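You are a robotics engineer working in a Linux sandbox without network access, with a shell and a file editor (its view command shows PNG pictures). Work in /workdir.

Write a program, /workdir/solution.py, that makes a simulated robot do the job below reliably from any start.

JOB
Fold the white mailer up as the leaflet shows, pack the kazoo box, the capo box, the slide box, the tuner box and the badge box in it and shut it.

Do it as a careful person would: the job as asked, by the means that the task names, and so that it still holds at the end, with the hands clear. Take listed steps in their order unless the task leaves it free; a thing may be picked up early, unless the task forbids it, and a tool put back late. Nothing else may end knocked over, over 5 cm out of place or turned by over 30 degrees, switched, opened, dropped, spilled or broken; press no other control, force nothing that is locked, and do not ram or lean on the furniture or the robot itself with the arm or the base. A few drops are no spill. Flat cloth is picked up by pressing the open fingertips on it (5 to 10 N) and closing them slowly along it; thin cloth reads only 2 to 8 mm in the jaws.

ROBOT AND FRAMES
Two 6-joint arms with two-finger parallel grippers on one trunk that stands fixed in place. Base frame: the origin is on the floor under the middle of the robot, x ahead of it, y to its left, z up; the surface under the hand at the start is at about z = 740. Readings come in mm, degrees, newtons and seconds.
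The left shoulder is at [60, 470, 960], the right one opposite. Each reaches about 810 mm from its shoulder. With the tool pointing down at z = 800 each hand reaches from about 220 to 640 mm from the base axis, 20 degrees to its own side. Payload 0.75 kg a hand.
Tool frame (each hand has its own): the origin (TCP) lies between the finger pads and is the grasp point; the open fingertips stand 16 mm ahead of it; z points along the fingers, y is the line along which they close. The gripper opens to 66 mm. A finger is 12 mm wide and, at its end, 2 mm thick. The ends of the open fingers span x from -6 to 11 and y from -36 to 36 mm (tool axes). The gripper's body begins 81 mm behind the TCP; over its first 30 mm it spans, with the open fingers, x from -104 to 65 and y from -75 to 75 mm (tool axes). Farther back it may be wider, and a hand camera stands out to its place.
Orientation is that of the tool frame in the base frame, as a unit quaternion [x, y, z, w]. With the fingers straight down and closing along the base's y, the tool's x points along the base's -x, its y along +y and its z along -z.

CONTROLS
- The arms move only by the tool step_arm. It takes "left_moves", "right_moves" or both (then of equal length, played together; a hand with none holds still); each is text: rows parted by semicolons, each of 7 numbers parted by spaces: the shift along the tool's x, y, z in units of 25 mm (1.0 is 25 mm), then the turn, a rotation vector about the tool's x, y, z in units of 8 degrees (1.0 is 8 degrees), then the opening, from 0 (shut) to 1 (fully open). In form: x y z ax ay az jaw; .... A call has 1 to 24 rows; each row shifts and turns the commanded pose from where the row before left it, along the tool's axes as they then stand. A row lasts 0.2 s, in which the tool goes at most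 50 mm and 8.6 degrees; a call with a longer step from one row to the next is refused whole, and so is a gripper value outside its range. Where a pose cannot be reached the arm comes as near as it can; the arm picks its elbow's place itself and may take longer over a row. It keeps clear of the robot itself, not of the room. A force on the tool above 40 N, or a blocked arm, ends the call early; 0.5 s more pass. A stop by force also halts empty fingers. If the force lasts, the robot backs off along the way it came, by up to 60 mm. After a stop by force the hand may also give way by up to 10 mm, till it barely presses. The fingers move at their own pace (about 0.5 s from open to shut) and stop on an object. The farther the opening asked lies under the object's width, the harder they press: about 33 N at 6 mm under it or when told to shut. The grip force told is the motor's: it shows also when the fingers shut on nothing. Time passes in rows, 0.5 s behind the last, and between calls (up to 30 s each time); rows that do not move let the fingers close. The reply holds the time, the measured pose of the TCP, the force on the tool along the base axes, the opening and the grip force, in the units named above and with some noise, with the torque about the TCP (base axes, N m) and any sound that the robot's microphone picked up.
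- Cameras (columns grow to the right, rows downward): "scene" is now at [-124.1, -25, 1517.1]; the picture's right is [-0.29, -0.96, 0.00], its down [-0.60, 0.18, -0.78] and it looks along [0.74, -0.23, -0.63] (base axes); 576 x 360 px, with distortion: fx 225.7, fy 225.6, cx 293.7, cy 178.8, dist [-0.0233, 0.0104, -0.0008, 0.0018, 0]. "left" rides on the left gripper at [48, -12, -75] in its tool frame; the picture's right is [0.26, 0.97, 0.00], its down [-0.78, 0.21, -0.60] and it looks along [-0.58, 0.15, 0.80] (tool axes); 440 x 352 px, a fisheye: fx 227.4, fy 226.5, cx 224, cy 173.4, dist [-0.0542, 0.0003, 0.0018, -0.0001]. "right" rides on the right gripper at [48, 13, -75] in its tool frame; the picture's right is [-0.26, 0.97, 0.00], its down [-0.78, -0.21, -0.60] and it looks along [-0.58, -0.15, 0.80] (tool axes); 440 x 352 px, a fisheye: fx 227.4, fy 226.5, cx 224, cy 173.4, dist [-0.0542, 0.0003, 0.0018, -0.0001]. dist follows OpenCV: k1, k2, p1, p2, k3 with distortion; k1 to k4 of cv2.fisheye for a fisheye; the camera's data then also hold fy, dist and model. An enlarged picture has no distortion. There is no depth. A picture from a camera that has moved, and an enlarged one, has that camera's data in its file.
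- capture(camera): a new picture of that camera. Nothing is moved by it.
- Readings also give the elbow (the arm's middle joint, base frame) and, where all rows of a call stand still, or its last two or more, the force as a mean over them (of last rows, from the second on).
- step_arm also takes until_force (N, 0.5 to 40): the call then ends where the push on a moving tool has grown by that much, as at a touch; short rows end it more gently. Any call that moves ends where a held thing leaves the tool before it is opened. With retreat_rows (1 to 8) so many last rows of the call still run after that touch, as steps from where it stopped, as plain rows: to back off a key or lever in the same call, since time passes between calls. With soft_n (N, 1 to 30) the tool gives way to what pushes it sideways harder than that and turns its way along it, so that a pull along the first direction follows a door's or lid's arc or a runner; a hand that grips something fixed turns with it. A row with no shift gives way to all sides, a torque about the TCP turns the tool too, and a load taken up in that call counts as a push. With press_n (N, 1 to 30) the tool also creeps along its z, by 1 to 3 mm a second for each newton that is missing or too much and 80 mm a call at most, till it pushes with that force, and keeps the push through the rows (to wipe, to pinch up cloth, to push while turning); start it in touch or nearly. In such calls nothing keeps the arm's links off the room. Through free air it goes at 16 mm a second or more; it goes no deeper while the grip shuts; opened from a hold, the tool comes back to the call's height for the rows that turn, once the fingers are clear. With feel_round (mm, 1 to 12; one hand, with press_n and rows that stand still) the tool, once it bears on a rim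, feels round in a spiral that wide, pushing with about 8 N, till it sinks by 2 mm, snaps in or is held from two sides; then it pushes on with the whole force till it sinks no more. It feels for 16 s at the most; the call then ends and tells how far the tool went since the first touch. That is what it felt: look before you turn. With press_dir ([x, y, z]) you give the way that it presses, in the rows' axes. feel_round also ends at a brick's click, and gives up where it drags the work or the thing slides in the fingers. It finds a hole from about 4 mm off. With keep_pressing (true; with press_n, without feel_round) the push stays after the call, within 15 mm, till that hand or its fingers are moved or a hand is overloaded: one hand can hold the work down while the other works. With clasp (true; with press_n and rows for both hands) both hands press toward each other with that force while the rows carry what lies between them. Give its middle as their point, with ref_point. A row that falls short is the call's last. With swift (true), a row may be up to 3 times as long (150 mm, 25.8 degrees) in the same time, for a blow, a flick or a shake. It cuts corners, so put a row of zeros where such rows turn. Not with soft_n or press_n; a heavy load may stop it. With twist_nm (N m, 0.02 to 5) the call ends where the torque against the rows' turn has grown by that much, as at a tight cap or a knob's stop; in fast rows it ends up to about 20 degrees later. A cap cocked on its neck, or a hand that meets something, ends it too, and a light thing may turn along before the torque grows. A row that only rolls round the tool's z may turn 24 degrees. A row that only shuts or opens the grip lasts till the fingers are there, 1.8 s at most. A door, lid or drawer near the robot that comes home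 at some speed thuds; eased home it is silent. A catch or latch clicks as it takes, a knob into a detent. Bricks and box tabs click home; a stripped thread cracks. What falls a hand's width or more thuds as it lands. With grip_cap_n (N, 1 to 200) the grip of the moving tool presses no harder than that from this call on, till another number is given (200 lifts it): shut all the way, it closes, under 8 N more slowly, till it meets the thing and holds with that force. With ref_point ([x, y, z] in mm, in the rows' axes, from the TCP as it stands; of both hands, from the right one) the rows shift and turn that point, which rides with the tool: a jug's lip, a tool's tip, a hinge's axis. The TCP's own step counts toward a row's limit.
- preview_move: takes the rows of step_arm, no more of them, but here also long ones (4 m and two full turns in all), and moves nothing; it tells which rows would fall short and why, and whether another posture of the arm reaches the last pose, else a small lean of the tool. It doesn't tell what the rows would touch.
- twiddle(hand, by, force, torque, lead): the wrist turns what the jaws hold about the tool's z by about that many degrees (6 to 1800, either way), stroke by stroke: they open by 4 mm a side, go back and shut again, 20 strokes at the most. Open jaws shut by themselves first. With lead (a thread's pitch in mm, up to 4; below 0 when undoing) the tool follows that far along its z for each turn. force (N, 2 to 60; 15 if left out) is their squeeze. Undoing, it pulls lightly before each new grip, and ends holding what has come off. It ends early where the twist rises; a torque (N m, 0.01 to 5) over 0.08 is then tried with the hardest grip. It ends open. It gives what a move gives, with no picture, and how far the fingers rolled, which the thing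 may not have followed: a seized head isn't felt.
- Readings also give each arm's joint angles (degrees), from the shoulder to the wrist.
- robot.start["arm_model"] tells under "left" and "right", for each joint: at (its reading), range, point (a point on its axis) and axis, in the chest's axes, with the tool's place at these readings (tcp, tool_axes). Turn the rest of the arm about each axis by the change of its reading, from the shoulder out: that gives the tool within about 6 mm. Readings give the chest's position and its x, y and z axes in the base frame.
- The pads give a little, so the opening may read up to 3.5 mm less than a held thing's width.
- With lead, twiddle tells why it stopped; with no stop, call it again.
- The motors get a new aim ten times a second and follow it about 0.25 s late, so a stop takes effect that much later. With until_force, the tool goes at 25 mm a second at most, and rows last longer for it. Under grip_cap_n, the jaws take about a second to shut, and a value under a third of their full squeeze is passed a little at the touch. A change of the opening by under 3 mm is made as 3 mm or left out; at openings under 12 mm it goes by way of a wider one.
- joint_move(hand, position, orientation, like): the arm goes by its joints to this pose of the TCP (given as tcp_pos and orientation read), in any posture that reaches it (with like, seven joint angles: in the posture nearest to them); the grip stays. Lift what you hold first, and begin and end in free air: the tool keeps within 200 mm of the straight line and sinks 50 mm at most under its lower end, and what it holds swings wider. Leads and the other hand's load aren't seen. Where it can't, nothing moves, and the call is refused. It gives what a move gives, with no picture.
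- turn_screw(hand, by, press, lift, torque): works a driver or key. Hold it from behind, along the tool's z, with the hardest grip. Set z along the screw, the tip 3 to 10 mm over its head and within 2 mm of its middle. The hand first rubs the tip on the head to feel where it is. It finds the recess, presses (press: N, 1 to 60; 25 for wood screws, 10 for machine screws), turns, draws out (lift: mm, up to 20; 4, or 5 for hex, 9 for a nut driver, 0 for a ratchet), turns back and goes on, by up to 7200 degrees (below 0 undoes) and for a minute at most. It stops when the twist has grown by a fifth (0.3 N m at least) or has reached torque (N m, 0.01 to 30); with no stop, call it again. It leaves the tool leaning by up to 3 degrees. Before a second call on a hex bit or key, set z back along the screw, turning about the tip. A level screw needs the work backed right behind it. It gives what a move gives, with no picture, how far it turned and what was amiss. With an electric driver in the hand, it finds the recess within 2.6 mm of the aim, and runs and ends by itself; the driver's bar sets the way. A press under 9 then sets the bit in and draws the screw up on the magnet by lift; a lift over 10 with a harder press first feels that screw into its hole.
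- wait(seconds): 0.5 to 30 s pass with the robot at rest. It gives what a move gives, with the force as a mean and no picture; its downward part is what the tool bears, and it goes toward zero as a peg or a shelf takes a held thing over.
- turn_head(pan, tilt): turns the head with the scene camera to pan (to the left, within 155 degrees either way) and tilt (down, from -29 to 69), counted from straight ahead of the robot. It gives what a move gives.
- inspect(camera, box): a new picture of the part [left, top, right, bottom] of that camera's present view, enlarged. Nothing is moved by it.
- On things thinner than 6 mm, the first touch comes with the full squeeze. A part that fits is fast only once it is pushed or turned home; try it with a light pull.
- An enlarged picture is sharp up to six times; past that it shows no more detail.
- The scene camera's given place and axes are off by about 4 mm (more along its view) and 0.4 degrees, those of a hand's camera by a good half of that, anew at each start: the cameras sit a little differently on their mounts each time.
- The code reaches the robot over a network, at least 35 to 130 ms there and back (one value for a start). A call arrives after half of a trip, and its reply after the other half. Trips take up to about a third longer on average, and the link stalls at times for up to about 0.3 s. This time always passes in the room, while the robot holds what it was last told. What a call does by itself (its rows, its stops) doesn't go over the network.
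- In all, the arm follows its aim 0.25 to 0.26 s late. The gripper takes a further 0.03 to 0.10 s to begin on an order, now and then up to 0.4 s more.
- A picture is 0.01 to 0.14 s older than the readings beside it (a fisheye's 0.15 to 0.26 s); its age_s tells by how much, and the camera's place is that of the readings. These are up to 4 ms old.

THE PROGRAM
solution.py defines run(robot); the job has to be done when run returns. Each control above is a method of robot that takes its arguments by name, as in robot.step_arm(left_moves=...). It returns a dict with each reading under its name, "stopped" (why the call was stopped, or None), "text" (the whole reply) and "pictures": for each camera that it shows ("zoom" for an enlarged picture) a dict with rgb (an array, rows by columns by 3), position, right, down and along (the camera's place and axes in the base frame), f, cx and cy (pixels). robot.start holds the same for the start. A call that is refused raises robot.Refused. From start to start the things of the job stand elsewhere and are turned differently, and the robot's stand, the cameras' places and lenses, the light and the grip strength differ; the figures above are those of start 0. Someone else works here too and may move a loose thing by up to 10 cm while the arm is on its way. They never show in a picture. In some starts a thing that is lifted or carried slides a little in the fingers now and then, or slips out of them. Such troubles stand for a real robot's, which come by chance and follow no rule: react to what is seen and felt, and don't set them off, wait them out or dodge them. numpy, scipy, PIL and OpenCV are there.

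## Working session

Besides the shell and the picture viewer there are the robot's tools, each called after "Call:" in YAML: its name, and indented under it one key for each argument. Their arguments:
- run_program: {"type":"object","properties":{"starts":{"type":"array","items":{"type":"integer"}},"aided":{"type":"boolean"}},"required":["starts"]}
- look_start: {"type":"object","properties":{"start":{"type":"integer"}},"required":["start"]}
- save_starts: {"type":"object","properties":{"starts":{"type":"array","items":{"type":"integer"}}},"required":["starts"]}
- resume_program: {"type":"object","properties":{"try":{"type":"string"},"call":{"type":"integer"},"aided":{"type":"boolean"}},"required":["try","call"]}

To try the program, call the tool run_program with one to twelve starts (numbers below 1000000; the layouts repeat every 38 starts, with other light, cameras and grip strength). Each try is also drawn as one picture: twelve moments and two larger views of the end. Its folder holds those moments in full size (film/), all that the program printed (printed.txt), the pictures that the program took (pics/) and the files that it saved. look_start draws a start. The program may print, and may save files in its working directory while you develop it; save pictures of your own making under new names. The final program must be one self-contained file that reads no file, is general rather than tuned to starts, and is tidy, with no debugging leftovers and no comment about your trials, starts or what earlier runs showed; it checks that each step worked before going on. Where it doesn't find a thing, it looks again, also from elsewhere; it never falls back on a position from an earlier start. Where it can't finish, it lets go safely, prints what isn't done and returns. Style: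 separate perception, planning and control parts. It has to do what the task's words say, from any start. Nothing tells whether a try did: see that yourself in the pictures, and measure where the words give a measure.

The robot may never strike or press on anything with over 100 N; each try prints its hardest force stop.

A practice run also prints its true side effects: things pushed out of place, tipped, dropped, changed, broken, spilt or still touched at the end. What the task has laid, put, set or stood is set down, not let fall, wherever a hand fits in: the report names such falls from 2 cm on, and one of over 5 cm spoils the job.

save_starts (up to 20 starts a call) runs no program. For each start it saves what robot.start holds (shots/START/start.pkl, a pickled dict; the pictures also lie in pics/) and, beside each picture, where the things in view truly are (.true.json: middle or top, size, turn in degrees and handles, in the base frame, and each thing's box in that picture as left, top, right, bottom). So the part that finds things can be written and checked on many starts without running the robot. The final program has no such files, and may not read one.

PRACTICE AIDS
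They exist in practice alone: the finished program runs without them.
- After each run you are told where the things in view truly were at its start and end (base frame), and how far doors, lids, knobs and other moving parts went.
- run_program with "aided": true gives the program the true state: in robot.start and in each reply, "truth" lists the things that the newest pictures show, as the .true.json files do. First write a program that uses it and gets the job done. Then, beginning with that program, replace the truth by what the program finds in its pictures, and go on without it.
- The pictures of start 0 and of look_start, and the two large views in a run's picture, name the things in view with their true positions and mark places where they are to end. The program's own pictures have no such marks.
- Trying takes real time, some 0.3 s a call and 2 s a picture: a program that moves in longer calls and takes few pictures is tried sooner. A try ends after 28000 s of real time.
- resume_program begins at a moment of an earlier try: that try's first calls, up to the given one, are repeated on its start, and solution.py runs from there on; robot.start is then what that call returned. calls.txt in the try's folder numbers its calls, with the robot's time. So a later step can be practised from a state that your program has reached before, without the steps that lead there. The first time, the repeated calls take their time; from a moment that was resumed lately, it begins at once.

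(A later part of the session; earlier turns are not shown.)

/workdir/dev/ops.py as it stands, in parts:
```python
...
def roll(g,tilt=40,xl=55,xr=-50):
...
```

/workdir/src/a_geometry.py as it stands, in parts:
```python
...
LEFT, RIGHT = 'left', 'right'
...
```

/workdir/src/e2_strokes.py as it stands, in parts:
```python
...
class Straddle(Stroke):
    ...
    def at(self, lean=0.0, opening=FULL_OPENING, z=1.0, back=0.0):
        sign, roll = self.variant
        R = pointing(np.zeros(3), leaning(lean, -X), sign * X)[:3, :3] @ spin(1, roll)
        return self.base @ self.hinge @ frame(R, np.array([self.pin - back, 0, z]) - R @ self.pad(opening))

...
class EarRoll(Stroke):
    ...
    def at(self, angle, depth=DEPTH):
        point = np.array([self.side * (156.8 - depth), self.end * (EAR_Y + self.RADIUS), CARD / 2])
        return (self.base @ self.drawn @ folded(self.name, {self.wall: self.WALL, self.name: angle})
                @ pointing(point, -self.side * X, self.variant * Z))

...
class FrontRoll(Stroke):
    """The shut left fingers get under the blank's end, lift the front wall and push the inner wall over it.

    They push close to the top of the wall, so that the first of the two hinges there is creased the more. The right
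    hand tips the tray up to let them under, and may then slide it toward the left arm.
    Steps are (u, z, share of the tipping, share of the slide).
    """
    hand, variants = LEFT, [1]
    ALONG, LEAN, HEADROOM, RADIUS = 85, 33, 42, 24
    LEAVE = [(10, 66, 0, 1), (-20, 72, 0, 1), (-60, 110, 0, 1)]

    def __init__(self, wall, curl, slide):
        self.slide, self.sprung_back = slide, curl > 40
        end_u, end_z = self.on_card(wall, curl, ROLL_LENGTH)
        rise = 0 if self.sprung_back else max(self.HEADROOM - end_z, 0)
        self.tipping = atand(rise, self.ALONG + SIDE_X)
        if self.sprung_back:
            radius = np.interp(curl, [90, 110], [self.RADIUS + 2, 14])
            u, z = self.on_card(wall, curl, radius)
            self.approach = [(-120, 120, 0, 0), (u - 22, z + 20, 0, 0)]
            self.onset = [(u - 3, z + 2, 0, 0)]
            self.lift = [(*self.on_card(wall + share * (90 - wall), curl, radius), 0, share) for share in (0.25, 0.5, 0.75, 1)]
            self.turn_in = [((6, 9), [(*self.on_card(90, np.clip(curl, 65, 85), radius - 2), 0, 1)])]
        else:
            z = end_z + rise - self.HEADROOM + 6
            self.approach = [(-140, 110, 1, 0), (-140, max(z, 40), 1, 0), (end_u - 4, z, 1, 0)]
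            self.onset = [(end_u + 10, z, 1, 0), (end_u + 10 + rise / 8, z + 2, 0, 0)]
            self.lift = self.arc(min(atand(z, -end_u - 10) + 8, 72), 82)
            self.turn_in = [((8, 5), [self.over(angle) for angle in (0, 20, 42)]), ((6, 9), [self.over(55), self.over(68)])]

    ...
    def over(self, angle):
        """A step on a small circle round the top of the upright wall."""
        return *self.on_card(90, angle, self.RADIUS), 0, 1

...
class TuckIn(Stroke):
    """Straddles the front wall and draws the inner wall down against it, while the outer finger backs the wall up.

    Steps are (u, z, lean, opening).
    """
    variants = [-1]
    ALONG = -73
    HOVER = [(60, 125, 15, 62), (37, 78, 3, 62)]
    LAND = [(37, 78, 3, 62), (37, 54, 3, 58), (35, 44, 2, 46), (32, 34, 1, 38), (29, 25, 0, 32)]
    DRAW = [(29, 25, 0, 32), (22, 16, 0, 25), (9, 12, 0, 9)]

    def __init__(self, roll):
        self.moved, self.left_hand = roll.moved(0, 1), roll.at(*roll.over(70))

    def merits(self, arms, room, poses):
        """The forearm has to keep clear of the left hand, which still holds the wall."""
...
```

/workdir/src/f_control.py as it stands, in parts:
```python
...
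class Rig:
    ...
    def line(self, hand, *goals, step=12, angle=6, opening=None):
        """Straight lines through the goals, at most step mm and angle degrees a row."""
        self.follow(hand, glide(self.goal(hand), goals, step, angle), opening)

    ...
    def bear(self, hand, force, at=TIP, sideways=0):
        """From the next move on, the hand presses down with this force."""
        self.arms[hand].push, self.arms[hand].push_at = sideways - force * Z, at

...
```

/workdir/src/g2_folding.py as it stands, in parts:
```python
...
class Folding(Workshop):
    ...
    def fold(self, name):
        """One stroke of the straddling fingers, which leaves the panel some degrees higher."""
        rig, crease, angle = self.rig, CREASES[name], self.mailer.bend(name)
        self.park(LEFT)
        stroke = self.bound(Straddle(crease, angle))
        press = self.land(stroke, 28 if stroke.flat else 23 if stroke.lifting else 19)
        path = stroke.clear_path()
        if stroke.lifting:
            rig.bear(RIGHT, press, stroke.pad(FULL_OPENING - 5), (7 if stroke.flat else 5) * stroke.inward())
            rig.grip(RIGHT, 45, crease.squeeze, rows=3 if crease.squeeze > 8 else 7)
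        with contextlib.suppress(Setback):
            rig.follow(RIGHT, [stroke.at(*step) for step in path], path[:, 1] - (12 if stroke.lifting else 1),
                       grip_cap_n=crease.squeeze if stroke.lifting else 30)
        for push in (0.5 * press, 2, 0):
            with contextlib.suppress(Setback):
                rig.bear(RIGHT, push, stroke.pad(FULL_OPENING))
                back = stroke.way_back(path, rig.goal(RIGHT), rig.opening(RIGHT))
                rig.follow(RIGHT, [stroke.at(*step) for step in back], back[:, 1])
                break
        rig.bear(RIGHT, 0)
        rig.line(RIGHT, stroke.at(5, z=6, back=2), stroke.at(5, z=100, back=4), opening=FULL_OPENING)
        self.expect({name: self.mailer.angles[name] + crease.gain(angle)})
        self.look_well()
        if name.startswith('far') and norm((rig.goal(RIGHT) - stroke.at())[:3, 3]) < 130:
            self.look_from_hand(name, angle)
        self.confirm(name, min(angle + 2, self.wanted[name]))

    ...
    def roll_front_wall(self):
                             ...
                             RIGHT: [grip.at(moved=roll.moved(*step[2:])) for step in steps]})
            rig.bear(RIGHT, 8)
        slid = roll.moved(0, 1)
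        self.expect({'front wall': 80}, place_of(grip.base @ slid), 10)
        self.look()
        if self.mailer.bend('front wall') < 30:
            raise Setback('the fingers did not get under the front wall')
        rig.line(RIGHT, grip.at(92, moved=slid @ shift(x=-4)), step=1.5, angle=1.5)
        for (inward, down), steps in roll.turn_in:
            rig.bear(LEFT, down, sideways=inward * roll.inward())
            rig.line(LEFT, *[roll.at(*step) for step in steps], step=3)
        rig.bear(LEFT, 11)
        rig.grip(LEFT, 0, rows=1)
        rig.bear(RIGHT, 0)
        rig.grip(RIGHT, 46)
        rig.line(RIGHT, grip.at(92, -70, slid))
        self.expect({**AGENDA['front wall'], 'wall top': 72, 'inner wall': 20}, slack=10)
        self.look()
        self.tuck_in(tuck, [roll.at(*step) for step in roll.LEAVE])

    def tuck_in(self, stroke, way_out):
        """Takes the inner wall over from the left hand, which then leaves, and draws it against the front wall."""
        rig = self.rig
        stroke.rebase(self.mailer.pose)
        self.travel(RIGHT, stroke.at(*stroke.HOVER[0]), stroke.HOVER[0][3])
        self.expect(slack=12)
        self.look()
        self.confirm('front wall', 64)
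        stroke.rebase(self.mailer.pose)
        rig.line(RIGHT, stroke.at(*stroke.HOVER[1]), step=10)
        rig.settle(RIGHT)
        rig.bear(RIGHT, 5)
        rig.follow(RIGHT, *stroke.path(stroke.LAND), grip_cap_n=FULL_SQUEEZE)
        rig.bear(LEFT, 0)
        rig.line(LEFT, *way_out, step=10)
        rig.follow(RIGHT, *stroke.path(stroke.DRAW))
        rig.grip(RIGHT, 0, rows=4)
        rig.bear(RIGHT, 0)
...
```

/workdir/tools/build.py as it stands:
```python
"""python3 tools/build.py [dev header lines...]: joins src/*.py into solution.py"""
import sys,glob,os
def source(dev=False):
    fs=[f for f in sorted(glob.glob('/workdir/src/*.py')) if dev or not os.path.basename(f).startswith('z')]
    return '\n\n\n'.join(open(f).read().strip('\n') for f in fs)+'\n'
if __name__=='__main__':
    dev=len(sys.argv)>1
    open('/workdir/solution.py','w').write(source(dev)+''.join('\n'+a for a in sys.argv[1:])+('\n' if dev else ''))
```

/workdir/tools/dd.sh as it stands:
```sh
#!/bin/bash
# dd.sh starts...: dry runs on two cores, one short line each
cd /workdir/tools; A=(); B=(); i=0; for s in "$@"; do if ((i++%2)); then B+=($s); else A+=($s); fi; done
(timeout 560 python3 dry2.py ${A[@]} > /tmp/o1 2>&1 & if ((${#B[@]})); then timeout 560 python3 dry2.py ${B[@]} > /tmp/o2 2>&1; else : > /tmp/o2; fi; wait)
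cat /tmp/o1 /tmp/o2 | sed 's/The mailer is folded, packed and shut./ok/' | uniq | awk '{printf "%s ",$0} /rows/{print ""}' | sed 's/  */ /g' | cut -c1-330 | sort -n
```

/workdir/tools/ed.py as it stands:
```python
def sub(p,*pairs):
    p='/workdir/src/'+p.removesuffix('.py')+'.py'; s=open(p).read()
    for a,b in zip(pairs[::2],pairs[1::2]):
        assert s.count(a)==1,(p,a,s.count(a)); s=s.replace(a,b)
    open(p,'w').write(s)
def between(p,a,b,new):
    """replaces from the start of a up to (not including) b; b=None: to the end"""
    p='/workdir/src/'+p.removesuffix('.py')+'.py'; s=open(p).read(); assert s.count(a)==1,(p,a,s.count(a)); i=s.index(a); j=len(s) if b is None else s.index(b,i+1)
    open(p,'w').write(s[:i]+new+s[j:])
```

```bash
cd /workdir/runs; sed -n '/^fold near wall/,/^roll_front/p' 106_start23/notes.txt | cut -c1-130 | grep -B9 -A7 "SETBACK"; grep -h "^  low" 106_start*/notes.txt | awk '{printf "%s/%s ",$3,$4}' | tr -d "(',"; echo; grep -h -B3 -A3 "^  low.*[^0-9]0\.[0-5]" 106_start*/notes.txt | grep "low\|pick" | cut -c1-120 | head
```

```text
  touch rise -3.0 push 19 reads 25 in 3
  look 254 (446,-319,180.3) nw=30 
fold near wall @255 t=415
  touch rise -3.2 push 20 reads 21 in 3
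  look 269 (451,-318,180.1) nw=53 
fold near wall @270 t=443
  touch rise -3.5 push 19 reads 21 in 3
STOP call 278 stopped in row 5 (right hand): the force on the tool passed its limit at 40 N (the readings are from after the
  look 282 (448,-318,180.2)  
SETBACK the near wall stands at 53 degrees only
let_go @283 t=460
  look 286 (448,-318,180.1)  
fold near wall @287 t=469
  look 290 (448,-318,180.2)  
  touch rise -2.8 push 20 reads 20 in 3
  look 305 (456,-320,178.8) nw=75 
fold near wall @306 t=506
--
fold near wall @319 t=534
  touch rise -2.9 push 18 reads 18 in 2
  look 332 (463,-319,178.2) nw=86 nfe=-13 nbe=-13 
fold_ear far back ear @333 t=561
  look 336 (463,-319,178.1)  
  look 348 (482,-302,167.7) fw=82 fbe=70 ERR [ 2.  -1.7  1.7] {'bw': -8, 'l': 5}
fold_ear near front ear @349 t=598
  look 351 (482,-302,167.9)  ERR [ 1.5 -0.7  1.5] {'bw': -8}
  look 361 (481,-310,165.4) nw=84 nfe=76 ffe=-11 ERR [-0.4 -1.6  0.7] {'bw': -4, 'nfe': -76}
SETBACK the near front ear stands at 1 degrees only
let_go @362 t=630
  look 364 (481,-310,165.3)  ERR [ 0.2 -1.3  0.6] {'bw': -4, 'l': 5}
move_mailer [ 410. -330.  184.] @365 t=636
  look 368 (481,-310,165.6)  ERR [ 0.1 -1.5  0.1] {'bw': -4, 'nfe': -77}
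  look 378 (411,-328,184.1) nw=87 
fold_ear far front ear @379 t=660
  look 381 (411,-328,183.8)  
0.42/42.1 0.88/6.4 0.85/5.8 0.81/2.2 0.85/3.0 0.75/2.4 0.82/3.0 0.76/1.0 0.87/3.6 0.73/3.8 0.75/1.4 0.82/4.8 0.76/2.2 0.73/1.1 0.73/6.3 0.49/7.7 0.76/1.3 0.83/1.9 0.68/6.1 0.81/6.1 0.76/4.8 0.70/2.3 0.85/3.6 0.78/4.2 0.83/3.7 0.75/2.7 0.82/3.5 0.63/5.1 0.76/7.8 0.62/102.2 0.65/1.9 0.71/5.9 0.72/2.2 0.85/1.9 0.78/2.8 0.76/8.6 0.85/1.4 0.72/4.7 0.88/5.5 0.82/5.6 0.83/1.4 0.82/6.4 0.84/5.9 0.68/2.5 0.76/5.2 0.87/4.3 0.79/5.4 0.86/1.8 0.81/4.1 0.79/1.3 0.83/6.8 0.74/3.0 0.46/3.0 0.73/2.5 
  pick kazoo box left lean 45 to [465. -25.   0.] relay
  low 805 0.42 ('42.1', array([-41.7,   2.4,   0. ]))
  pick capo box left lean 12 to [365.   0. 150.] relay
  low 856 0.85 ('5.8', array([-0.4,  4.4,  0. ]))
  pick slide box right lean 0 to [ 394.3 -216.   274.3] tray
  low 927 0.75 ('2.4', array([ 0.5, -1.8,  0. ]))
  pick badge box left lean 35 to [390. -25.   0.] relay
  low 977 0.76 ('1.0', array([0.1, 1. , 0. ]))
  pick capo box left lean 0 to [315.   0.   0.] relay
  low 824 0.75 ('1.4', array([0.3, 1.4, 0. ]))
```

```bash
cd /workdir/runs; sed -n '1,4p;/^move_mailer.*@365/,/^tuck_in/p' 106_start23/notes.txt | cut -c1-150; cat ../src/d2_tracking.py
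```

```text
  look 58 (378,-301,199.2)  
calibrated right True [-0.5  0.1 -0.2  2.5  1.9 -3. ] @59 13 views 0.29 px [241.1 236.6 222.8]
  look 106 (378,-301,199.2)  
calibrated left True [ 0.3  0.1  0.1 -1.6  0.4  0.7] @107 14 views 0.20 px [222.8 229.6 220.7]
move_mailer [ 410. -330.  184.] @365 t=636
  look 368 (481,-310,165.6)  ERR [ 0.1 -1.5  0.1] {'bw': -4, 'nfe': -77}
  look 378 (411,-328,184.1) nw=87 
fold_ear far front ear @379 t=660
  look 381 (411,-328,183.8)  
  look 393 (422,-333,188.5) ffe=76 
fold_ear near back ear @394 t=691
  look 396 (422,-333,188.6)  
  look 408 (413,-320,196.6) nw=82 nbe=73 
move_mailer [ 410. -330.  190.] @409 t=720
  look 411 (413,-320,196.5)  
  look 423 (410,-327,190.0) nw=87 
roll_front_wall @424 t=742
    L 435 0 -0 -0 86 83 t11 [-115.    7.] [-13.   3.]
    L 437 0 -0 -0 86 83 t11 [-111.    9.] [12. -4.]
    L 439 0 -0 -0 85 83 t11 [-112.    8.] [11. -5.]
    L 441 14 7 6 84 83 t0 [-99.   5.] [-18.   2.]
    L 444 82 5 4 85 83 t0 [-13.  75.] [14. -2.]
  look 445 (398,-243,188.5) FW=82 wt=5 iw=4 nw=85 nfe=88 ffe=88 unclear ERR [ 2.3 -0.3 -0.3] {'nfe': -13, 'ffe': -12}
    L 449 91 36 10 92 83 t0 [12. 70.] [-26.   3.]
    L 451 91 44 13 92 83 t0 [14. 67.] [-34.  15.]
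    L 453 91 47 10 92 83 t0 [15. 66.] [-11.  16.]
  look 456 (402,-244,189.2) FW=91 wt=49 iw=8 nw=92 nfe=91 ffe=98 unclear 
tuck_in @458 t=791
# ======================================================================================================
# Perception: the mailer in any state of folding
# ======================================================================================================

NAMES = list(PANELS)
LABEL_ORIGIN = np.array([170, 215])


def panel_labels():
    """A millimetre map of the flat blank that holds the number of the panel at each place, or -1."""
    labels = np.full((340, 590), -1, np.int16)
    for number, panel in enumerate(PANELS.values()):
        cv2.fillPoly(labels, [np.rint(np.array(panel.outline) + LABEL_ORIGIN)[:, ::-1].astype(np.int32)], number)
    return labels


def label_at(labels, points):
    cells = np.clip(np.rint(points[..., :2] + LABEL_ORIGIN), 0, np.array(labels.shape) - 1).astype(int)
    return labels[cells[..., 0], cells[..., 1]]


def card_samples(step):
    """Samples of all panels: their panel, flat place, outward normal, and the hinge that they lie on.

    That hinge is 0 for samples on a cut edge and -1 for those within a face.
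    """
    rims = [rim_samples(panel.outline, step, 9) for panel in PANELS.values()]
    owners = np.concatenate([np.full(len(points), number) for number, (points, _) in enumerate(rims)])
    points, outward = (np.vstack(parts) for parts in zip(*rims))
    beside, hinges = label_at(LABELS, points + 2.5 * outward), np.zeros(len(owners), int)
    for number, parent in enumerate([NAMES.index(panel.parent) for panel in PANELS.values() if panel.parent], 1):
        hinges[(owners == number) & (beside == parent) | (owners == parent) & (beside == number)] = number
    faces = grid(*[np.arange(low, 400, 7 * step ** 0.5) for low in (-146, -190)], [0])
    faces = faces[label_at(cores(11), faces) > 0]
    return (np.r_[owners, label_at(LABELS, faces)], np.r_[points, faces], np.r_[outward, 0 * faces + X],
            np.r_[hinges, [-1] * len(faces)])


def cores(size):
    """The map of labels without the panels' borders."""
    return np.where(ndimage.minimum_filter(LABELS, size) == ndimage.maximum_filter(LABELS, size), LABELS, -1)


LABELS = panel_labels()
CORES, FINE_RIMS, COARSE_RIMS = cores(3), card_samples(5), card_samples(12)


@dataclass
class Outline:
    """Samples of the edges that a camera sees of the card, in the base frame."""
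    points: np.ndarray      # on the rim of the face that shows
    tangents: np.ndarray
    cuts: np.ndarray        # the middle of the cut edge beside each point
    brown: np.ndarray       # how much of that cut edge shows, from 0 to 1
    weights: np.ndarray     # 0 where there is nothing to be seen
    on_rim: np.ndarray

    def part(self, keep):
        return Outline(*(values[keep] for values in vars(self).values()))

    def moved(self, poses):
        return Outline(apply(poses, self.points), apply(frame(poses[..., :3, :3]), self.tangents), apply(poses, self.cuts),
                       self.brown, self.weights, self.on_rim)


def panel_frames(mailer):
    return np.stack(np.broadcast_arrays(*[mailer.pose @ folded(name, mailer.angles) for name in NAMES]), -3)


def outline_of(mailer, eye, rims):
    """The outline of a mailer, whose angles may be arrays, as seen from eye."""
    owners, flat, outward, hinges = rims
    frames = panel_frames(mailer)
    own = frames[..., owners, :3, :]
    cuts = (own[..., :3] @ (flat + Z * CARD / 2)[..., None])[..., 0] + own[..., 3]
    outward, view = (own[..., :3] @ outward[..., None])[..., 0], unit(eye - cuts)
    inner = (own[..., 2] * view).sum(-1) > 0
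    facing = own[..., 2] * np.where(inner, 1, -1)[..., None]
    tangents = np.cross(outward, facing)
    bends = np.stack(np.broadcast_arrays(0, *[mailer.angles[name] for name in NAMES[1:]]), -1)[..., hinges]
    weights = np.where(hinges < 0, (facing * view).sum(-1),
                       norm(np.cross(tangents, view)) * np.where(hinges == 0, 1, 0.5 * ~inner * (bends > 25)))
    for number, local in enumerate(np.moveaxis(inverse(frames), -3, 0)):
        start, end = apply(local, cuts), apply(local, eye)[..., None, :]
        part = (CARD / 2 - start[..., 2:]) / (end - start)[..., 2:]
        weights *= (part[..., 0] < 0.004) | (label_at(CORES, start + part * (end - start)) != number)
    bared, lit = (outward * view).sum(-1) * (hinges == 0), np.clip(2.5 * outward[..., 2] + 0.5, 0, 1)
    points = cuts + facing * (CARD / 2 - 2 * np.clip(4 * bared, 0, 1) * (1 - lit))[..., None]
    return Outline(points, tangents, cuts, lit * np.clip(2.5 * bared - 0.5, 0, 1), weights, hinges >= 0)


def shadow_of(shot, centres, radii):
    """The pixels that spheres cover."""
    mask = np.zeros(shot.rgb.shape[:2], np.uint8)
    for pixel, size in zip(shot.project(centres), radii * shot.picture['f'] / norm(centres - shot.pose[:3, 3])):
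        cv2.circle(mask, tuple(np.clip(pixel, -1e4, 1e4).astype(int).tolist()), int(size), 1, -1)
    return mask


def saturated(value, half):
    return value ** 2 / (value ** 2 + half ** 2)


class CardView:
    """A picture prepared for finding the card's edges: steps from card to anything else, and brown lines."""
    BLOOM = 0.7             # pixels by which white seems to reach beyond its edge

    def __init__(self, shot, white, robot):
        self.shot, self.white, self.layers = shot, white, {}
        colours = cv2.GaussianBlur(shot.rgb, (0, 0), 0.6) / white.astype(np.float32)
        red, green, blue = np.moveaxis(np.log(colours + 0.08), 2, 0)
        warm = cv2.morphologyEx(red - blue, cv2.MORPH_OPEN, np.ones((7, 7)))
        self.line = np.maximum(red - blue - warm - 0.03, 0)
        alien = np.clip(np.max([(green - red) / 0.07 - 0.9, np.abs(warm - 0.06) / 0.08 - 2.6, (red - green) / 0.1 - 2], 0), 0, 1)
        dark = (colours.max(2) < 0.45) * shadow_of(shot, *robot)
        free = 1 - cv2.dilate(cv2.morphologyEx(dark, cv2.MORPH_OPEN, np.ones((5, 5))), np.ones((7, 7)))
        self.looks = np.dstack([np.minimum(red, blue), 2.2 * np.clip(warm, -0.2, 0.2), alien, free]).astype(np.float32)

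    def layer(self, slack):
        if slack not in self.layers:
            line = cv2.dilate(self.line, np.ones((slack + 1,) * 2))
            self.layers[slack] = [cv2.GaussianBlur(image, (0, 0), 0.4 + slack / 2) for image in (self.looks, line)]
        return self.layers[slack]

    def evidence(self, outline, slack=0, offsets=None):
        """How well each sample meets its edge to within slack pixels, and whether it is in view."""
        pixels, normals = self.shot.cross_directions(outline.points, outline.tangents)
        cuts = self.shot.project(outline.cuts)
        beyond = 1.3 + slack + 2 * np.maximum(((cuts - pixels) * normals).sum(-1), 0)
        pixels = pixels + (self.BLOOM * (1 - outline.brown))[..., None] * normals
        if offsets is not None:
            pixels, cuts = (values + offsets[:, None, None] * normals for values in (pixels, cuts))
        looks, lines = self.layer(slack)
        face, inside, outside = (sample(looks, pixels + normals * reach) 
                                 for reach in (-3 - slack, -1.3 - slack, beyond[..., None]))
        change, line = (inside - outside)[..., :2], saturated(sample(lines, cuts), 0.04)
        step = saturated(norm(change) * np.where(change.sum(-1) > 0, 1, 0.45) * (1 - face[..., 2]), 0.17)
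        edge = (1 - 0.5 * outline.brown) * (1.4 * step - 0.4) + outline.brown * (1.6 * line - 0.5)
        return (np.where(outline.on_rim, edge - 0.3 * face[..., 2] * (1 - line), -face[..., 2]),
                np.minimum(inside, outside)[..., 3] * self.shot.holds(pixels))


@dataclass
class Doubt:
    """How far the mailer may be from what is expected of it."""
    slack: float = 2.0
    former: dict = field(default_factory=dict)      # angles of worked hinges before the action
    vague: bool = False

    def note(self, mailer, angles, slack, vague):
        self.slack, self.vague = max(self.slack, slack), self.vague or vague
        self.former = {**{name: mailer.angles[name] for name in angles}, **self.former}


class MailerFit:
    """Fits the mailer's place and angles to pictures from one camera."""
    COUPLED = (('back wall', 'lid'), ('front wall', 'wall top'), ('wall top', 'inner wall'))

    def __init__(self, expected, doubt, rigid=()):
        self.expected, self.doubt, self.mailer = expected, doubt, expected
        self.hinges = [name for name in expected.angles if name not in rigid]
        self.views = []

    def outline(self, samples, **changes):
        mailer = Mailer(self.mailer.place, {**self.mailer.angles, **changes})
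        return outline_of(mailer, self.views[0].shot.pose[:3, 3], samples)

    def evidence(self, outline, slack=0):
        """Per sample, the weighted evidence of all pictures and the weight of what is in view."""
        values, known = np.moveaxis([view.evidence(outline, slack) for view in self.views], 1, 0)
        weights = outline.weights * np.minimum(known.sum(0), 1)
        return weights * (values * known).sum(0) / (known.sum(0) + 1e-6), weights

    def find_place(self, reach, yaws, step):
        """Searches ever finer grids of places."""
        whole = self.outline(COARSE_RIMS)
        floppy = {*self.doubt.former, *(name for name in ('back wall', 'lid') if self.mailer.angles[name] > 5)}
        whole.weights *= np.array([0.4 if floppy & set(lineage(name)) else 1 for name in NAMES])[COARSE_RIMS[0]]
        outline = whole.part(whole.weights > 0.1).moved(inverse(self.mailer.pose))
        steps = np.array([step, step, step / 3])
        places = self.mailer.place + grid(*[np.arange(-n, n + 1) for n in np.ceil([reach, reach, yaws] / steps)]) * steps
        scale = self.views[0].shot.picture['f'] / norm(self.mailer.pose[:3, 3] - self.views[0].shot.pose[:3, 3])
        while True:
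            slack = 2 * int(steps[0] * scale / 3)
            merits = in_batches(lambda some: self.evidence(outline.moved(lying(some)), slack)[0].sum(1), places, 500)
            seeds = places[np.argsort(-merits)[:int(3 * steps[0])]]
            if steps[0] < 1.6:
                break
            steps = steps / 2
            places = np.unique((seeds[:, None] + grid(*[(-1, 0, 1)] * 3) * steps).reshape(-1, 3), axis=0)
        self.mailer = Mailer(seeds[0], self.mailer.angles)

    def surprise(self, name, angles):
        """What speaks against angles before the pictures are seen."""
        expected = self.expected.angles[name]
        if name in self.doubt.former:
            low, high = sorted((expected, self.doubt.former[name]))
            return np.log1p(((angles - np.clip(angles, low, high)) / 12) ** 2) / 2 + np.log1p(((angles - expected) / 10) ** 2) / 6
        return np.log1p(((angles - expected) / (10 if self.doubt.vague else 3)) ** 2) / 2

    def try_angles(self, names, rows, slack=0):
        """Takes the best row of angles. A hinge that was left alone moves only for edges that are seen."""
        leniency = 1 if set(names) & set(self.doubt.former) else 0.4
        shares = np.array([0.5 if name.endswith('ear') and name not in names else 1 for name in NAMES])[COARSE_RIMS[0]]

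        def merit(some):
            values = self.evidence(self.outline(COARSE_RIMS, **dict(zip(names, some.T))), slack)[0]
            return np.maximum(values, leniency * values) @ shares - sum(map(self.surprise, names, some.T))

        best = rows[in_batches(merit, rows, 100).argmax()]
        self.mailer = Mailer(self.mailer.place, {**self.mailer.angles, **dict(zip(names, best))})

    def in_doubt(self, name):
        fit, seen, _ = (values[NAMES.index(name)] for values in self.support())
        return name in self.hinges and (name in self.doubt.former or fit < 0.15 and seen > 10)

    def find_angles(self):
        for pair in self.COUPLED:
            if set(pair) <= set(self.hinges) and any(map(self.in_doubt, pair)):
                before = [[self.mailer.angles[name] for name in pair]]
                self.try_angles(pair, np.vstack([before, grid(span(0, 100, 5), span(0, 112, 4))]), 4)
                near = grid(span(-6, 6, 2), span(-7, 7, 1)) + [self.mailer.angles[name] for name in pair]
                self.try_angles(pair, np.vstack([before, near]))
        for name in filter(self.in_doubt, self.hinges):
            self.try_angles([name], np.r_[self.mailer.angles[name], span(-21 if name.endswith('ear') else 0, 120, 1.5)][:, None])

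    def varied(self, x):
        angles = {name: self.mailer.angles[name] + change for name, change in zip(self.hinges, x[3:])}
        return Mailer(self.mailer.place + x[:3], {**self.mailer.angles, **angles})

    def refine(self):
        """Draws place and angles to the edges that lie within a few pixels."""
        outline, offsets = self.outline(FINE_RIMS), span(-3.5, 3.5, 0.5)
        keep = (outline.weights > 0.3) & outline.on_rim
        outline, owners, traces = outline.part(keep), FINE_RIMS[0][keep], []
        flat = inverse(panel_frames(self.mailer))[owners] @ np.c_[outline.points, np.ones(len(owners))][..., None]
        for view in self.views:
            values, known = view.evidence(outline, 0, offsets)
            peak = np.maximum(values - 0.85 * values.max(0), 0) + 1e-9
            found = (values.max(0) > 0.35) & (known.min(0) > 0.5) & (values[[0, -1]].max(0) < 0.8 * values.max(0))
            pixels, normals = view.shot.cross_directions(outline.points, outline.tangents)
            traces.append((view.shot, found, pixels + normals * (offsets @ peak / peak.sum(0))[:, None], normals))

        def residuals(x):
            points = (panel_frames(self.varied(x))[owners] @ flat)[:, :3, 0]
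            return np.concatenate([((shot.project(points) - pixels) * normals).sum(1)[found]
                                   for shot, found, pixels, normals in traces])

        loose = [name in self.doubt.former or abs(self.mailer.angles[name] - self.expected.angles[name]) > 2
                 for name in self.hinges]
        self.mailer = self.varied(robust_fit(residuals, np.r_[4, 4, 2, np.where(loose, 2, 0.25)], 0.6, rounds=3))

    def solve(self, views):
        self.views = views
        self.find_place(self.doubt.slack + 4, self.doubt.slack / 3 + 1, 3 if self.doubt.slack < 8 else 6)
        for _ in range(2):
            self.find_angles()
            self.refine()

    def solve_angles(self, view):
        self.views = [view]
        self.find_angles()
        self.refine()
        self.refine()

    def search(self, view):
        """Looks for the expected shape far and wide."""
        self.views, self.mailer = [view], self.expected
        self.find_place(132, 36, 12)

    def support(self):
        """Per panel: the mean evidence along its rim, and how many mm of the rim are in view and face the camera."""
        outline = self.outline(FINE_RIMS)
        values, seen, facing = (5 * np.bincount(FINE_RIMS[0], each * outline.on_rim)
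                                for each in (*self.evidence(outline), outline.weights))
        return values / (seen + 5), seen, facing

    def framed(self):
        points = apply(self.mailer.pose, shell(self.mailer.angles, rims_only=True))
        return np.any([view.shot.holds(view.shot.project(points)) for view in self.views], 0).mean() > 0.85

    def found(self):
        fit, seen, _ = self.support()
        return fit @ seen > max(0.25 * seen.sum(), 150)

    def clear(self):
        """Whether the panels that have been worked on are well in view."""
        fit, seen, facing = self.support()
        good = (facing < 40) | (seen > 0.45 * facing) & (fit > 0.1)
        return all(good[NAMES.index(name)] for name in self.hinges if name in self.doubt.former)
```

```bash
cd /workdir/tools; export OMP_NUM_THREADS=1 PYTHONPATH=$PYTHONPATH:.; cat > /tmp/e.py <<'E'
from ed import *
sub('e2_strokes',"85, 33, 42, 24","85, 33, 42, 26","[self.RADIUS + 2, 14]","[self.RADIUS, 14]",
"[((8, 5), [self.over(angle) for angle in (0, 20, 42)]), ((6, 9), [self.over(55), self.over(68)])]",
"[((8, 4), [self.over(angle) for angle in (0, 20, 42)]), ((4, 9), [self.over(54), self.over(66)])]",
"HOVER = [(60, 125, 15, 62), (37, 78, 3, 62)]","HOVER = [(60, 125, 15, 62), (34, 104, 3, 62), (37, 78, 3, 62)]")
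sub('g2_folding',"""        for (inward, down), steps in roll.turn_in:
            rig.bear(LEFT, down, sideways=inward * roll.inward())
            rig.line(LEFT, *[roll.at(*step) for step in steps], step=3)
""","""        with contextlib.suppress(Setback):
            for (inward, down), steps in roll.turn_in:
                rig.bear(LEFT, down, sideways=inward * roll.inward())
                rig.line(LEFT, *[roll.at(*step) for step in steps], step=3)
""","rig.line(RIGHT, stroke.at(*stroke.HOVER[1]), step=10)","rig.line(RIGHT, *[stroke.at(*step) for step in stroke.HOVER[1:]], step=10)")
E
python3 /tmp/e.py; ./dd.sh 25 26; cd ..; python3 tools/build.py "watch_turn()"
```

```text
25 ok l35 r12 l0 r0 l12 r0 r35 r12 rows 5054 calls 491 17s 
26 ok l0 r12 l0 r0 l0 r0 r12 l0 r0 rows 5400 calls 527 20s 
```

Call:
run_program:
  starts: [25,26,27,28,29,30]
  aided: true

```text
start 25: the program ran to its end; ended at 1756 s after 1029 calls; force stops 1, the hardest at 44 N; side effects: none; picture: runs/107_start25/film.png
truly, at the start (base frame, mm): white mailer middle [349.0, -208.0, 741.0], turned 169.0 degrees; kazoo box middle [514.0, 145.0, 760.0], turned -80.0 degrees; white mailer inside top [349.0, -210.0, 743.0], turned 169.0 degrees; capo box middle [442.0, 136.0, 759.0], turned -87.0 degrees; slide box middle [369.0, 127.0, 761.0], turned -78.0 degrees; tuner box middle [287.0, 162.0, 760.0], turned -86.0 degrees; badge box middle [298.0, 74.0, 758.0], turned -79.0 degrees; white mailer front wall middle [372.0, -92.0, 741.0], turned to -0.0 degrees (shut 90.0, open 0.0); white mailer left side middle [479.0, -235.0, 741.0], turned to 0.0 degrees (shut 90.0, open 0.0); white mailer left front ear middle [503.0, -120.0, 741.0], turned to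 -0.0 degrees (shut 90.0, open 0.0); white mailer wall top middle [378.0, -63.0, 741.0], turned to -0.0 degrees (shut 90.0, open 0.0); order board middle [397.0, 131.0, 744.0], turned -83.0 degrees; white mailer inner wall middle [384.0, -34.0, 741.0], turned to -0.0 degrees (shut 90.0, open 0.0); white mailer back wall middle [325.0, -324.0, 741.0], turned to -0.0 degrees (shut 90.0, open 0.0); white mailer left back ear middle [456.0, -350.0, 741.0], turned to 0.0 degrees (shut 90.0, open 0.0); white mailer right side middle [218.0, -182.0, 741.0], turned to 0.0 degrees (shut 90.0, open 0.0)
truly, at the end (base frame, mm): white mailer middle [426.0, -190.0, 741.0], turned -176.0 degrees; slide box middle [365.0, -233.0, 755.0], turned 94.0 degrees; tuner box middle [364.0, -158.0, 754.0], turned 2.0 degrees; badge box middle [425.0, -150.0, 752.0], turned -86.0 degrees; white mailer back wall middle [432.0, -283.0, 768.0], turned to 87.5 degrees (shut 90.0, open 0.0); white mailer right lid wing middle [326.0, -200.0, 777.0], turned to 94.0 degrees (shut 90.0, open 0.0)
truly, parts that move: white mailer front wall turns from 90 (shut) to 0 (open) degrees: -0 at the start, -0.7 to 91.2 on the way, 89.5 at the end; white mailer left side turns from 90 (shut) to 0 (open) degrees: 0 at the start, 0 to 147.2 on the way, 89.4 at the end; white mailer left front ear turns from 90 (shut) to 0 (open) degrees: -0 at the start, -28.5 to 136.9 on the way, 89.6 at the end; white mailer wall top turns from 90 (shut) to 0 (open) degrees: -0 at the start, -0 to 97.8 on the way, 80.2 at the end; white mailer inner wall turns from 90 (shut) to 0 (open) degrees: -0 at the start, -0 to 109.1 on the way, 98.9 at the end; white mailer back wall turns from 90 (shut) to 0 (open) degrees: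 -0 at the start, -0.8 to 90.5 on the way, 87.5 at the end; white mailer left back ear turns from 90 (shut) to 0 (open) degrees: 0 at the start, -28.9 to 137.8 on the way, 89.4 at the end; white mailer right side turns from 90 (shut) to 0 (open) degrees: 0 at the start, 0 to 148.3 on the way, 89.4 at the end
STOP call 341 stopped in row 11 (right hand): the force on the tool passed its limit at 44 N (the readings are from after th
The mailer is folded, packed and shut.

start 26: the program ran to its end; ended at 1848 s after 1061 calls; force stops 2, the hardest at 47 N; side effects: none; picture: runs/107_start26/film.png
truly, at the start (base frame, mm): white mailer middle [312.0, -149.0, 741.0], turned -177.0 degrees; kazoo box middle [351.0, 340.0, 760.0], turned 0.0 degrees; white mailer inside top [312.0, -151.0, 743.0], turned -177.0 degrees; capo box middle [347.0, 267.0, 759.0], turned -7.0 degrees; slide box middle [344.0, 194.0, 761.0], turned 2.0 degrees; tuner box middle [296.0, 119.0, 760.0], turned -6.0 degrees; badge box middle [383.0, 115.0, 758.0], turned 1.0 degrees; order board middle [345.0, 222.0, 744.0], turned -3.0 degrees; white mailer front wall middle [307.0, -31.0, 741.0], turned to -0.0 degrees (shut 90.0, open 0.0); white mailer wall top middle [306.0, -1.0, 741.0], turned to -0.0 degrees (shut 90.0, open 0.0); white mailer inner wall middle [304.0, 28.0, 741.0], turned to -0.0 degrees (shut 90.0, open 0.0); white mailer right front ear middle [174.0, -38.0, 741.0], turned to -0.0 degrees (shut 90.0, open 0.0); white mailer right side middle [179.0, -155.0, 741.0], turned to 0.0 degrees (shut 90.0, open 0.0); orange cloth middle [607.0, 244.0, 757.0], its own corners [[582.0, 342.0, 741.0], [616.0, 268.0, 741.0], [694.0, 156.0, 741.0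], [521.0, 235.0, 741.0]], 29% lying open; white mailer left front ear middle [440.0, -26.0, 741.0], turned to -0.0 degrees (shut 90.0, open 0.0); white mailer left side middle [445.0, -143.0, 741.0], turned to 0.0 degrees (shut 90.0, open 0.0)
truly, at the end (base frame, mm): badge box middle [440.0, -147.0, 752.0], turned 92.0 degrees; white mailer back wall middle [441.0, -281.0, 768.0], turned to 90.3 degrees (shut 90.0, open 0.0); white mailer right lid wing middle [337.0, -195.0, 771.0], turned to 90.9 degrees (shut 90.0, open 0.0)
truly, parts that move: white mailer front wall turns from 90 (shut) to 0 (open) degrees: -0 at the start, -0 to 90.7 on the way, 89.6 at the end; white mailer wall top turns from 90 (shut) to 0 (open) degrees: -0 at the start, -0.1 to 98.1 on the way, 79.5 at the end; white mailer inner wall turns from 90 (shut) to 0 (open) degrees: -0 at the start, -0 to 111.6 on the way, 99.6 at the end; white mailer right front ear turns from 90 (shut) to 0 (open) degrees: -0 at the start, -20.8 to 123 on the way, 89.6 at the end; white mailer right side turns from 90 (shut) to 0 (open) degrees: 0 at the start, 0 to 145.4 on the way, 89.4 at the end; white mailer left front ear turns from 90 (shut) to 0 (open) degrees: -0 at the start, -28.1 to 134.9 on the way, 89.6 at the end; white mailer left side turns from 90 (shut) to 0 (open) degrees: 0 at the start, 0 to 148.4 on the way, 89.4 at the end; white mailer back wall turns from 90 (shut) to 0 (open) degrees: -0 at the start, -0.5 to 90.5 on the way, 90.3 at the end
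STOP call 128 stopped in row 23 (right hand): the force on the tool passed its limit at 40 N (the readings are from after th
STOP call 357 stopped in row 11 (right hand): the force on the tool passed its limit at 47 N (the readings are from after th
The mailer is folded, packed and shut.

start 27: the program ran to its end; ended at 1656 s after 981 calls; force stops 0; side effects: none; picture: runs/107_start27/film.png
truly, at the start (base frame, mm): white mailer middle [320.0, -344.0, 741.0], turned -141.0 degrees; kazoo box middle [455.0, -13.0, 760.0], turned -104.0 degrees; white mailer inside top [322.0, -345.0, 743.0], turned -141.0 degrees; capo box middle [385.0, 8.0, 759.0], turned -111.0 degrees; slide box middle [315.0, 30.0, 761.0], turned -102.0 degrees; tuner box middle [255.0, 95.0, 760.0], turned -110.0 degrees; badge box middle [229.0, 11.0, 758.0], turned -103.0 degrees; order board middle [342.0, 22.0, 744.0], turned -107.0 degrees; white mailer left front ear middle [350.0, -169.0, 741.0], turned to -0.0 degrees (shut 90.0, open 0.0); white mailer inner wall middle [209.0, -205.0, 741.0], turned to -0.0 degrees (shut 90.0, open 0.0); white mailer wall top middle [228.0, -228.0, 741.0], turned to -0.0 degrees (shut 90.0, open 0.0); white mailer back wall middle [395.0, -436.0, 741.0], turned to -0.0 degrees (shut 90.0, open 0.0); white mailer front wall middle [246.0, -252.0, 741.0], turned to -0.0 degrees (shut 90.0, open 0.0); white mailer left side middle [424.0, -260.0, 741.0], turned to 0.0 degrees (shut 90.0, open 0.0); white mailer left back ear middle [498.0, -352.0, 741.0], turned to 0.0 degrees (shut 90.0, open 0.0); white mailer right side middle [217.0, -427.0, 741.0], turned to 0.0 degrees (shut 90.0, open 0.0)
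truly, at the end (base frame, mm): white mailer inside top [397.0, -210.0, 743.0], turned -178.0 degrees; tuner box middle [335.0, -179.0, 754.0], turned -178.0 degrees; badge box middle [400.0, -174.0, 752.0], turned 1.0 degrees; white mailer back wall middle [400.0, -300.0, 768.0], turned to 90.3 degrees (shut 90.0, open 0.0); white mailer right lid wing middle [294.0, -213.0, 770.0], turned to 88.0 degrees (shut 90.0, open 0.0); white mailer lid middle [397.0, -213.0, 791.0], turned to 91.8 degrees (shut 90.0, open 0.0); white mailer right side middle [290.0, -212.0, 768.0], turned to 89.5 degrees (shut 90.0, open 0.0)
truly, parts that move: white mailer left front ear turns from 90 (shut) to 0 (open) degrees: -0 at the start, -16.2 to 123.7 on the way, 89.6 at the end; white mailer inner wall turns from 90 (shut) to 0 (open) degrees: -0 at the start, -0 to 109.8 on the way, 98.5 at the end; white mailer wall top turns from 90 (shut) to 0 (open) degrees: -0 at the start, -0.1 to 97.4 on the way, 80.6 at the end; white mailer back wall turns from 90 (shut) to 0 (open) degrees: -0 at the start, -0.5 to 90.5 on the way, 90.3 at the end; white mailer front wall turns from 90 (shut) to 0 (open) degrees: -0 at the start, -0 to 90.7 on the way, 89.5 at the end; white mailer left side turns from 90 (shut) to 0 (open) degrees: 0 at the start, 0 to 144.2 on the way, 89.5 at the end; white mailer left back ear turns from 90 (shut) to 0 (open) degrees: 0 at the start, -16.3 to 124 on the way, 89.9 at the end; white mailer right side turns from 90 (shut) to 0 (open) degrees: 0 at the start, 0 to 148.6 on the way, 89.5 at the end
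The mailer is folded, packed and shut.

start 28: the program ran to its end; ended at 1704 s after 1049 calls; force stops 0; side effects: none; picture: runs/107_start28/film.png
truly, at the start (base frame, mm): white mailer middle [433.0, -254.0, 741.0], turned -152.0 degrees; kazoo box middle [398.0, 72.0, 760.0], turned -162.0 degrees; white mailer inside top [433.0, -256.0, 743.0], turned -152.0 degrees; capo box middle [378.0, 142.0, 759.0], turned -169.0 degrees; slide box middle [359.0, 213.0, 761.0], turned -160.0 degrees; tuner box middle [381.0, 299.0, 760.0], turned -168.0 degrees; badge box middle [296.0, 276.0, 758.0], turned -161.0 degrees; white mailer front wall middle [377.0, -150.0, 741.0], turned to -0.0 degrees (shut 90.0, open 0.0); white mailer wall top middle [362.0, -124.0, 741.0], turned to -0.0 degrees (shut 90.0, open 0.0); white mailer inner wall middle [348.0, -98.0, 741.0], turned to -0.0 degrees (shut 90.0, open 0.0); white mailer left front ear middle [494.0, -88.0, 741.0], turned to -0.0 degrees (shut 90.0, open 0.0); white mailer right front ear middle [260.0, -214.0, 741.0], turned to -0.0 degrees (shut 90.0, open 0.0); white mailer left side middle [550.0, -191.0, 741.0], turned to 0.0 degrees (shut 90.0, open 0.0); white mailer right side middle [315.0, -317.0, 741.0], turned to 0.0 degrees (shut 90.0, open 0.0); order board middle [366.0, 186.0, 744.0], turned -165.0 degrees; white mailer back wall middle [489.0, -358.0, 741.0], turned to -0.0 degrees (shut 90.0, open 0.0)
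truly, at the end (base frame, mm): white mailer middle [425.0, -162.0, 741.0], turned -173.0 degrees; badge box middle [425.0, -123.0, 752.0], turned -82.0 degrees; white mailer right back ear middle [358.0, -259.0, 768.0], turned to 89.5 degrees (shut 90.0, open 0.0); white mailer back wall middle [436.0, -254.0, 768.0], turned to 87.5 degrees (shut 90.0, open 0.0)
truly, parts that move: white mailer front wall turns from 90 (shut) to 0 (open) degrees: -0 at the start, -0 to 90.6 on the way, 89.6 at the end; white mailer wall top turns from 90 (shut) to 0 (open) degrees: -0 at the start, -0.1 to 97.3 on the way, 80 at the end; white mailer inner wall turns from 90 (shut) to 0 (open) degrees: -0 at the start, -0 to 109.1 on the way, 99.1 at the end; white mailer left front ear turns from 90 (shut) to 0 (open) degrees: -0 at the start, -21.6 to 131.2 on the way, 89.6 at the end; white mailer right front ear turns from 90 (shut) to 0 (open) degrees: -0 at the start, -25.6 to 131.5 on the way, 89.6 at the end; white mailer left side turns from 90 (shut) to 0 (open) degrees: 0 at the start, 0 to 145.6 on the way, 89.5 at the end; white mailer right side turns from 90 (shut) to 0 (open) degrees: 0 at the start, 0 to 148.2 on the way, 89.5 at the end; white mailer back wall turns from 90 (shut) to 0 (open) degrees: -0 at the start, -0.6 to 90.5 on the way, 87.5 at the end
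Setback: the flap stands at -1 degrees only.
The mailer is folded, packed and shut.

start 29: the program ran to its end; ended at 1910 s after 1156 calls; force stops 1, the hardest at 40 N; side effects: none; picture: runs/107_start29/film.png
truly, at the start (base frame, mm): white mailer middle [386.0, -308.0, 741.0], turned -175.0 degrees; kazoo box middle [505.0, 46.0, 760.0], turned -157.0 degrees; white mailer inside top [386.0, -310.0, 743.0], turned -175.0 degrees; capo box middle [480.0, 115.0, 759.0], turned -164.0 degrees; slide box middle [454.0, 183.0, 761.0], turned -155.0 degrees; tuner box middle [469.0, 271.0, 760.0], turned -163.0 degrees; badge box middle [386.0, 240.0, 758.0], turned -156.0 degrees; order board middle [464.0, 157.0, 744.0], turned -160.0 degrees; white mailer inner wall middle [372.0, -131.0, 741.0], turned to -0.0 degrees (shut 90.0, open 0.0); white mailer wall top middle [375.0, -160.0, 741.0], turned to -0.0 degrees (shut 90.0, open 0.0); white mailer front wall middle [377.0, -190.0, 741.0], turned to -0.0 degrees (shut 90.0, open 0.0); white mailer right front ear middle [244.0, -201.0, 741.0], turned to -0.0 degrees (shut 90.0, open 0.0); white mailer left front ear middle [510.0, -181.0, 741.0], turned to -0.0 degrees (shut 90.0, open 0.0); white mailer right side middle [254.0, -319.0, 741.0], turned to 0.0 degrees (shut 90.0, open 0.0); white mailer left side middle [519.0, -298.0, 741.0], turned to 0.0 degrees (shut 90.0, open 0.0); orange cloth middle [707.0, 194.0, 757.0], its own corners [[682.0, 291.0, 741.0], [716.0, 218.0, 741.0], [794.0, 106.0, 741.0], [621.0, 185.0, 741.0]], 29% lying open
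truly, at the end (base frame, mm): white mailer middle [412.0, -171.0, 741.0], turned -178.0 degrees; white mailer inside top [413.0, -172.0, 743.0], turned -178.0 degrees; badge box middle [415.0, -134.0, 752.0], turned 3.0 degrees; white mailer back wall middle [416.0, -262.0, 768.0], turned to 90.3 degrees (shut 90.0, open 0.0)
truly, parts that move: white mailer inner wall turns from 90 (shut) to 0 (open) degrees: -0 at the start, -0.1 to 109.5 on the way, 98.7 at the end; white mailer wall top turns from 90 (shut) to 0 (open) degrees: -0 at the start, -0.1 to 97.3 on the way, 80.4 at the end; white mailer front wall turns from 90 (shut) to 0 (open) degrees: -0 at the start, -0 to 90.7 on the way, 89.5 at the end; white mailer right front ear turns from 90 (shut) to 0 (open) degrees: -0 at the start, -24.9 to 129.4 on the way, 89.6 at the end; white mailer left front ear turns from 90 (shut) to 0 (open) degrees: -0 at the start, -25.4 to 137.6 on the way, 89.6 at the end; white mailer right side turns from 90 (shut) to 0 (open) degrees: 0 at the start, 0 to 148.1 on the way, 89.5 at the end; white mailer left side turns from 90 (shut) to 0 (open) degrees: 0 at the start, 0 to 147.1 on the way, 89.5 at the end; white mailer back wall turns from 90 (shut) to 0 (open) degrees: -0 at the start, -0.6 to 90.5 on the way, 90.3 at the end
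STOP call 160 stopped in row 2 (right hand): the force on the tool passed its limit at 40 N (the readings are from after the
Setback: the far wing stands at 1 degrees only.
Setback: the capo box is out of reach.
Setback: the capo box is out of reach.
Setback: the badge box has been moved.
The mailer is folded, packed and shut.

start 30: the program ran to its end; ended at 2033 s after 1243 calls; force stops 1, the hardest at 43 N; side effects: none; picture: runs/107_start30/film.png
truly, at the start (base frame, mm): white mailer middle [336.0, -130.0, 741.0], turned 150.0 degrees; kazoo box middle [463.0, 219.0, 760.0], turned -89.0 degrees; white mailer inside top [335.0, -132.0, 743.0], turned 150.0 degrees; capo box middle [390.0, 222.0, 759.0], turned -96.0 degrees; slide box middle [317.0, 225.0, 761.0], turned -87.0 degrees; tuner box middle [242.0, 272.0, 760.0], turned -95.0 degrees; badge box middle [238.0, 184.0, 758.0], turned -88.0 degrees; white mailer front wall middle [394.0, -27.0, 741.0], turned to -0.0 degrees (shut 90.0, open 0.0); white mailer wall top middle [409.0, -1.0, 741.0], turned to -0.0 degrees (shut 90.0, open 0.0); white mailer inner wall middle [423.0, 24.0, 741.0], turned to -0.0 degrees (shut 90.0, open 0.0); white mailer right front ear middle [278.0, 38.0, 741.0], turned to -0.0 degrees (shut 90.0, open 0.0); white mailer right side middle [220.0, -64.0, 741.0], turned to 0.0 degrees (shut 90.0, open 0.0); white mailer left front ear middle [509.0, -93.0, 741.0], turned to -0.0 degrees (shut 90.0, open 0.0); white mailer left side middle [451.0, -196.0, 741.0], turned to 0.0 degrees (shut 90.0, open 0.0); order board middle [345.0, 224.0, 744.0], turned -92.0 degrees; white mailer back wall middle [277.0, -233.0, 741.0], turned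 to -0.0 degrees (shut 90.0, open 0.0)
truly, at the end (base frame, mm): white mailer inside top [386.0, -210.0, 743.0], turned -175.0 degrees; badge box middle [385.0, -172.0, 752.0], turned 95.0 degrees; white mailer back wall middle [393.0, -300.0, 768.0], turned to 90.0 degrees (shut 90.0, open 0.0); white mailer right lid wing middle [283.0, -219.0, 770.0], turned to 88.0 degrees (shut 90.0, open 0.0); white mailer lid middle [386.0, -214.0, 791.0], turned to 92.2 degrees (shut 90.0, open 0.0); white mailer right side middle [279.0, -217.0, 768.0], turned to 89.5 degrees (shut 90.0, open 0.0); order board middle [345.0, 224.0, 744.0], turned -92.0 degrees
truly, parts that move: white mailer front wall turns from 90 (shut) to 0 (open) degrees: -0 at the start, -0 to 90.7 on the way, 89.5 at the end; white mailer wall top turns from 90 (shut) to 0 (open) degrees: -0 at the start, -0.1 to 97.4 on the way, 81.5 at the end; white mailer inner wall turns from 90 (shut) to 0 (open) degrees: -0 at the start, -0 to 109.5 on the way, 97.6 at the end; white mailer right front ear turns from 90 (shut) to 0 (open) degrees: -0 at the start, -27.8 to 128.9 on the way, 89.6 at the end; white mailer right side turns from 90 (shut) to 0 (open) degrees: 0 at the start, 0 to 149.3 on the way, 89.5 at the end; white mailer left front ear turns from 90 (shut) to 0 (open) degrees: -0 at the start, -27.8 to 125.2 on the way, 89.6 at the end; white mailer left side turns from 90 (shut) to 0 (open) degrees: 0 at the start, 0 to 148.1 on the way, 89.5 at the end; white mailer back wall turns from 90 (shut) to 0 (open) degrees: -0 at the start, -0.9 to 90.5 on the way, 90 at the end
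STOP call 348 stopped in row 12 (right hand): the force on the tool passed its limit at 43 N (the readings are from after th
Setback: the flap stands at 1 degrees only.
Setback: the capo box is not held.
Setback: the capo box is not held.
The mailer is folded, packed and shut.
```

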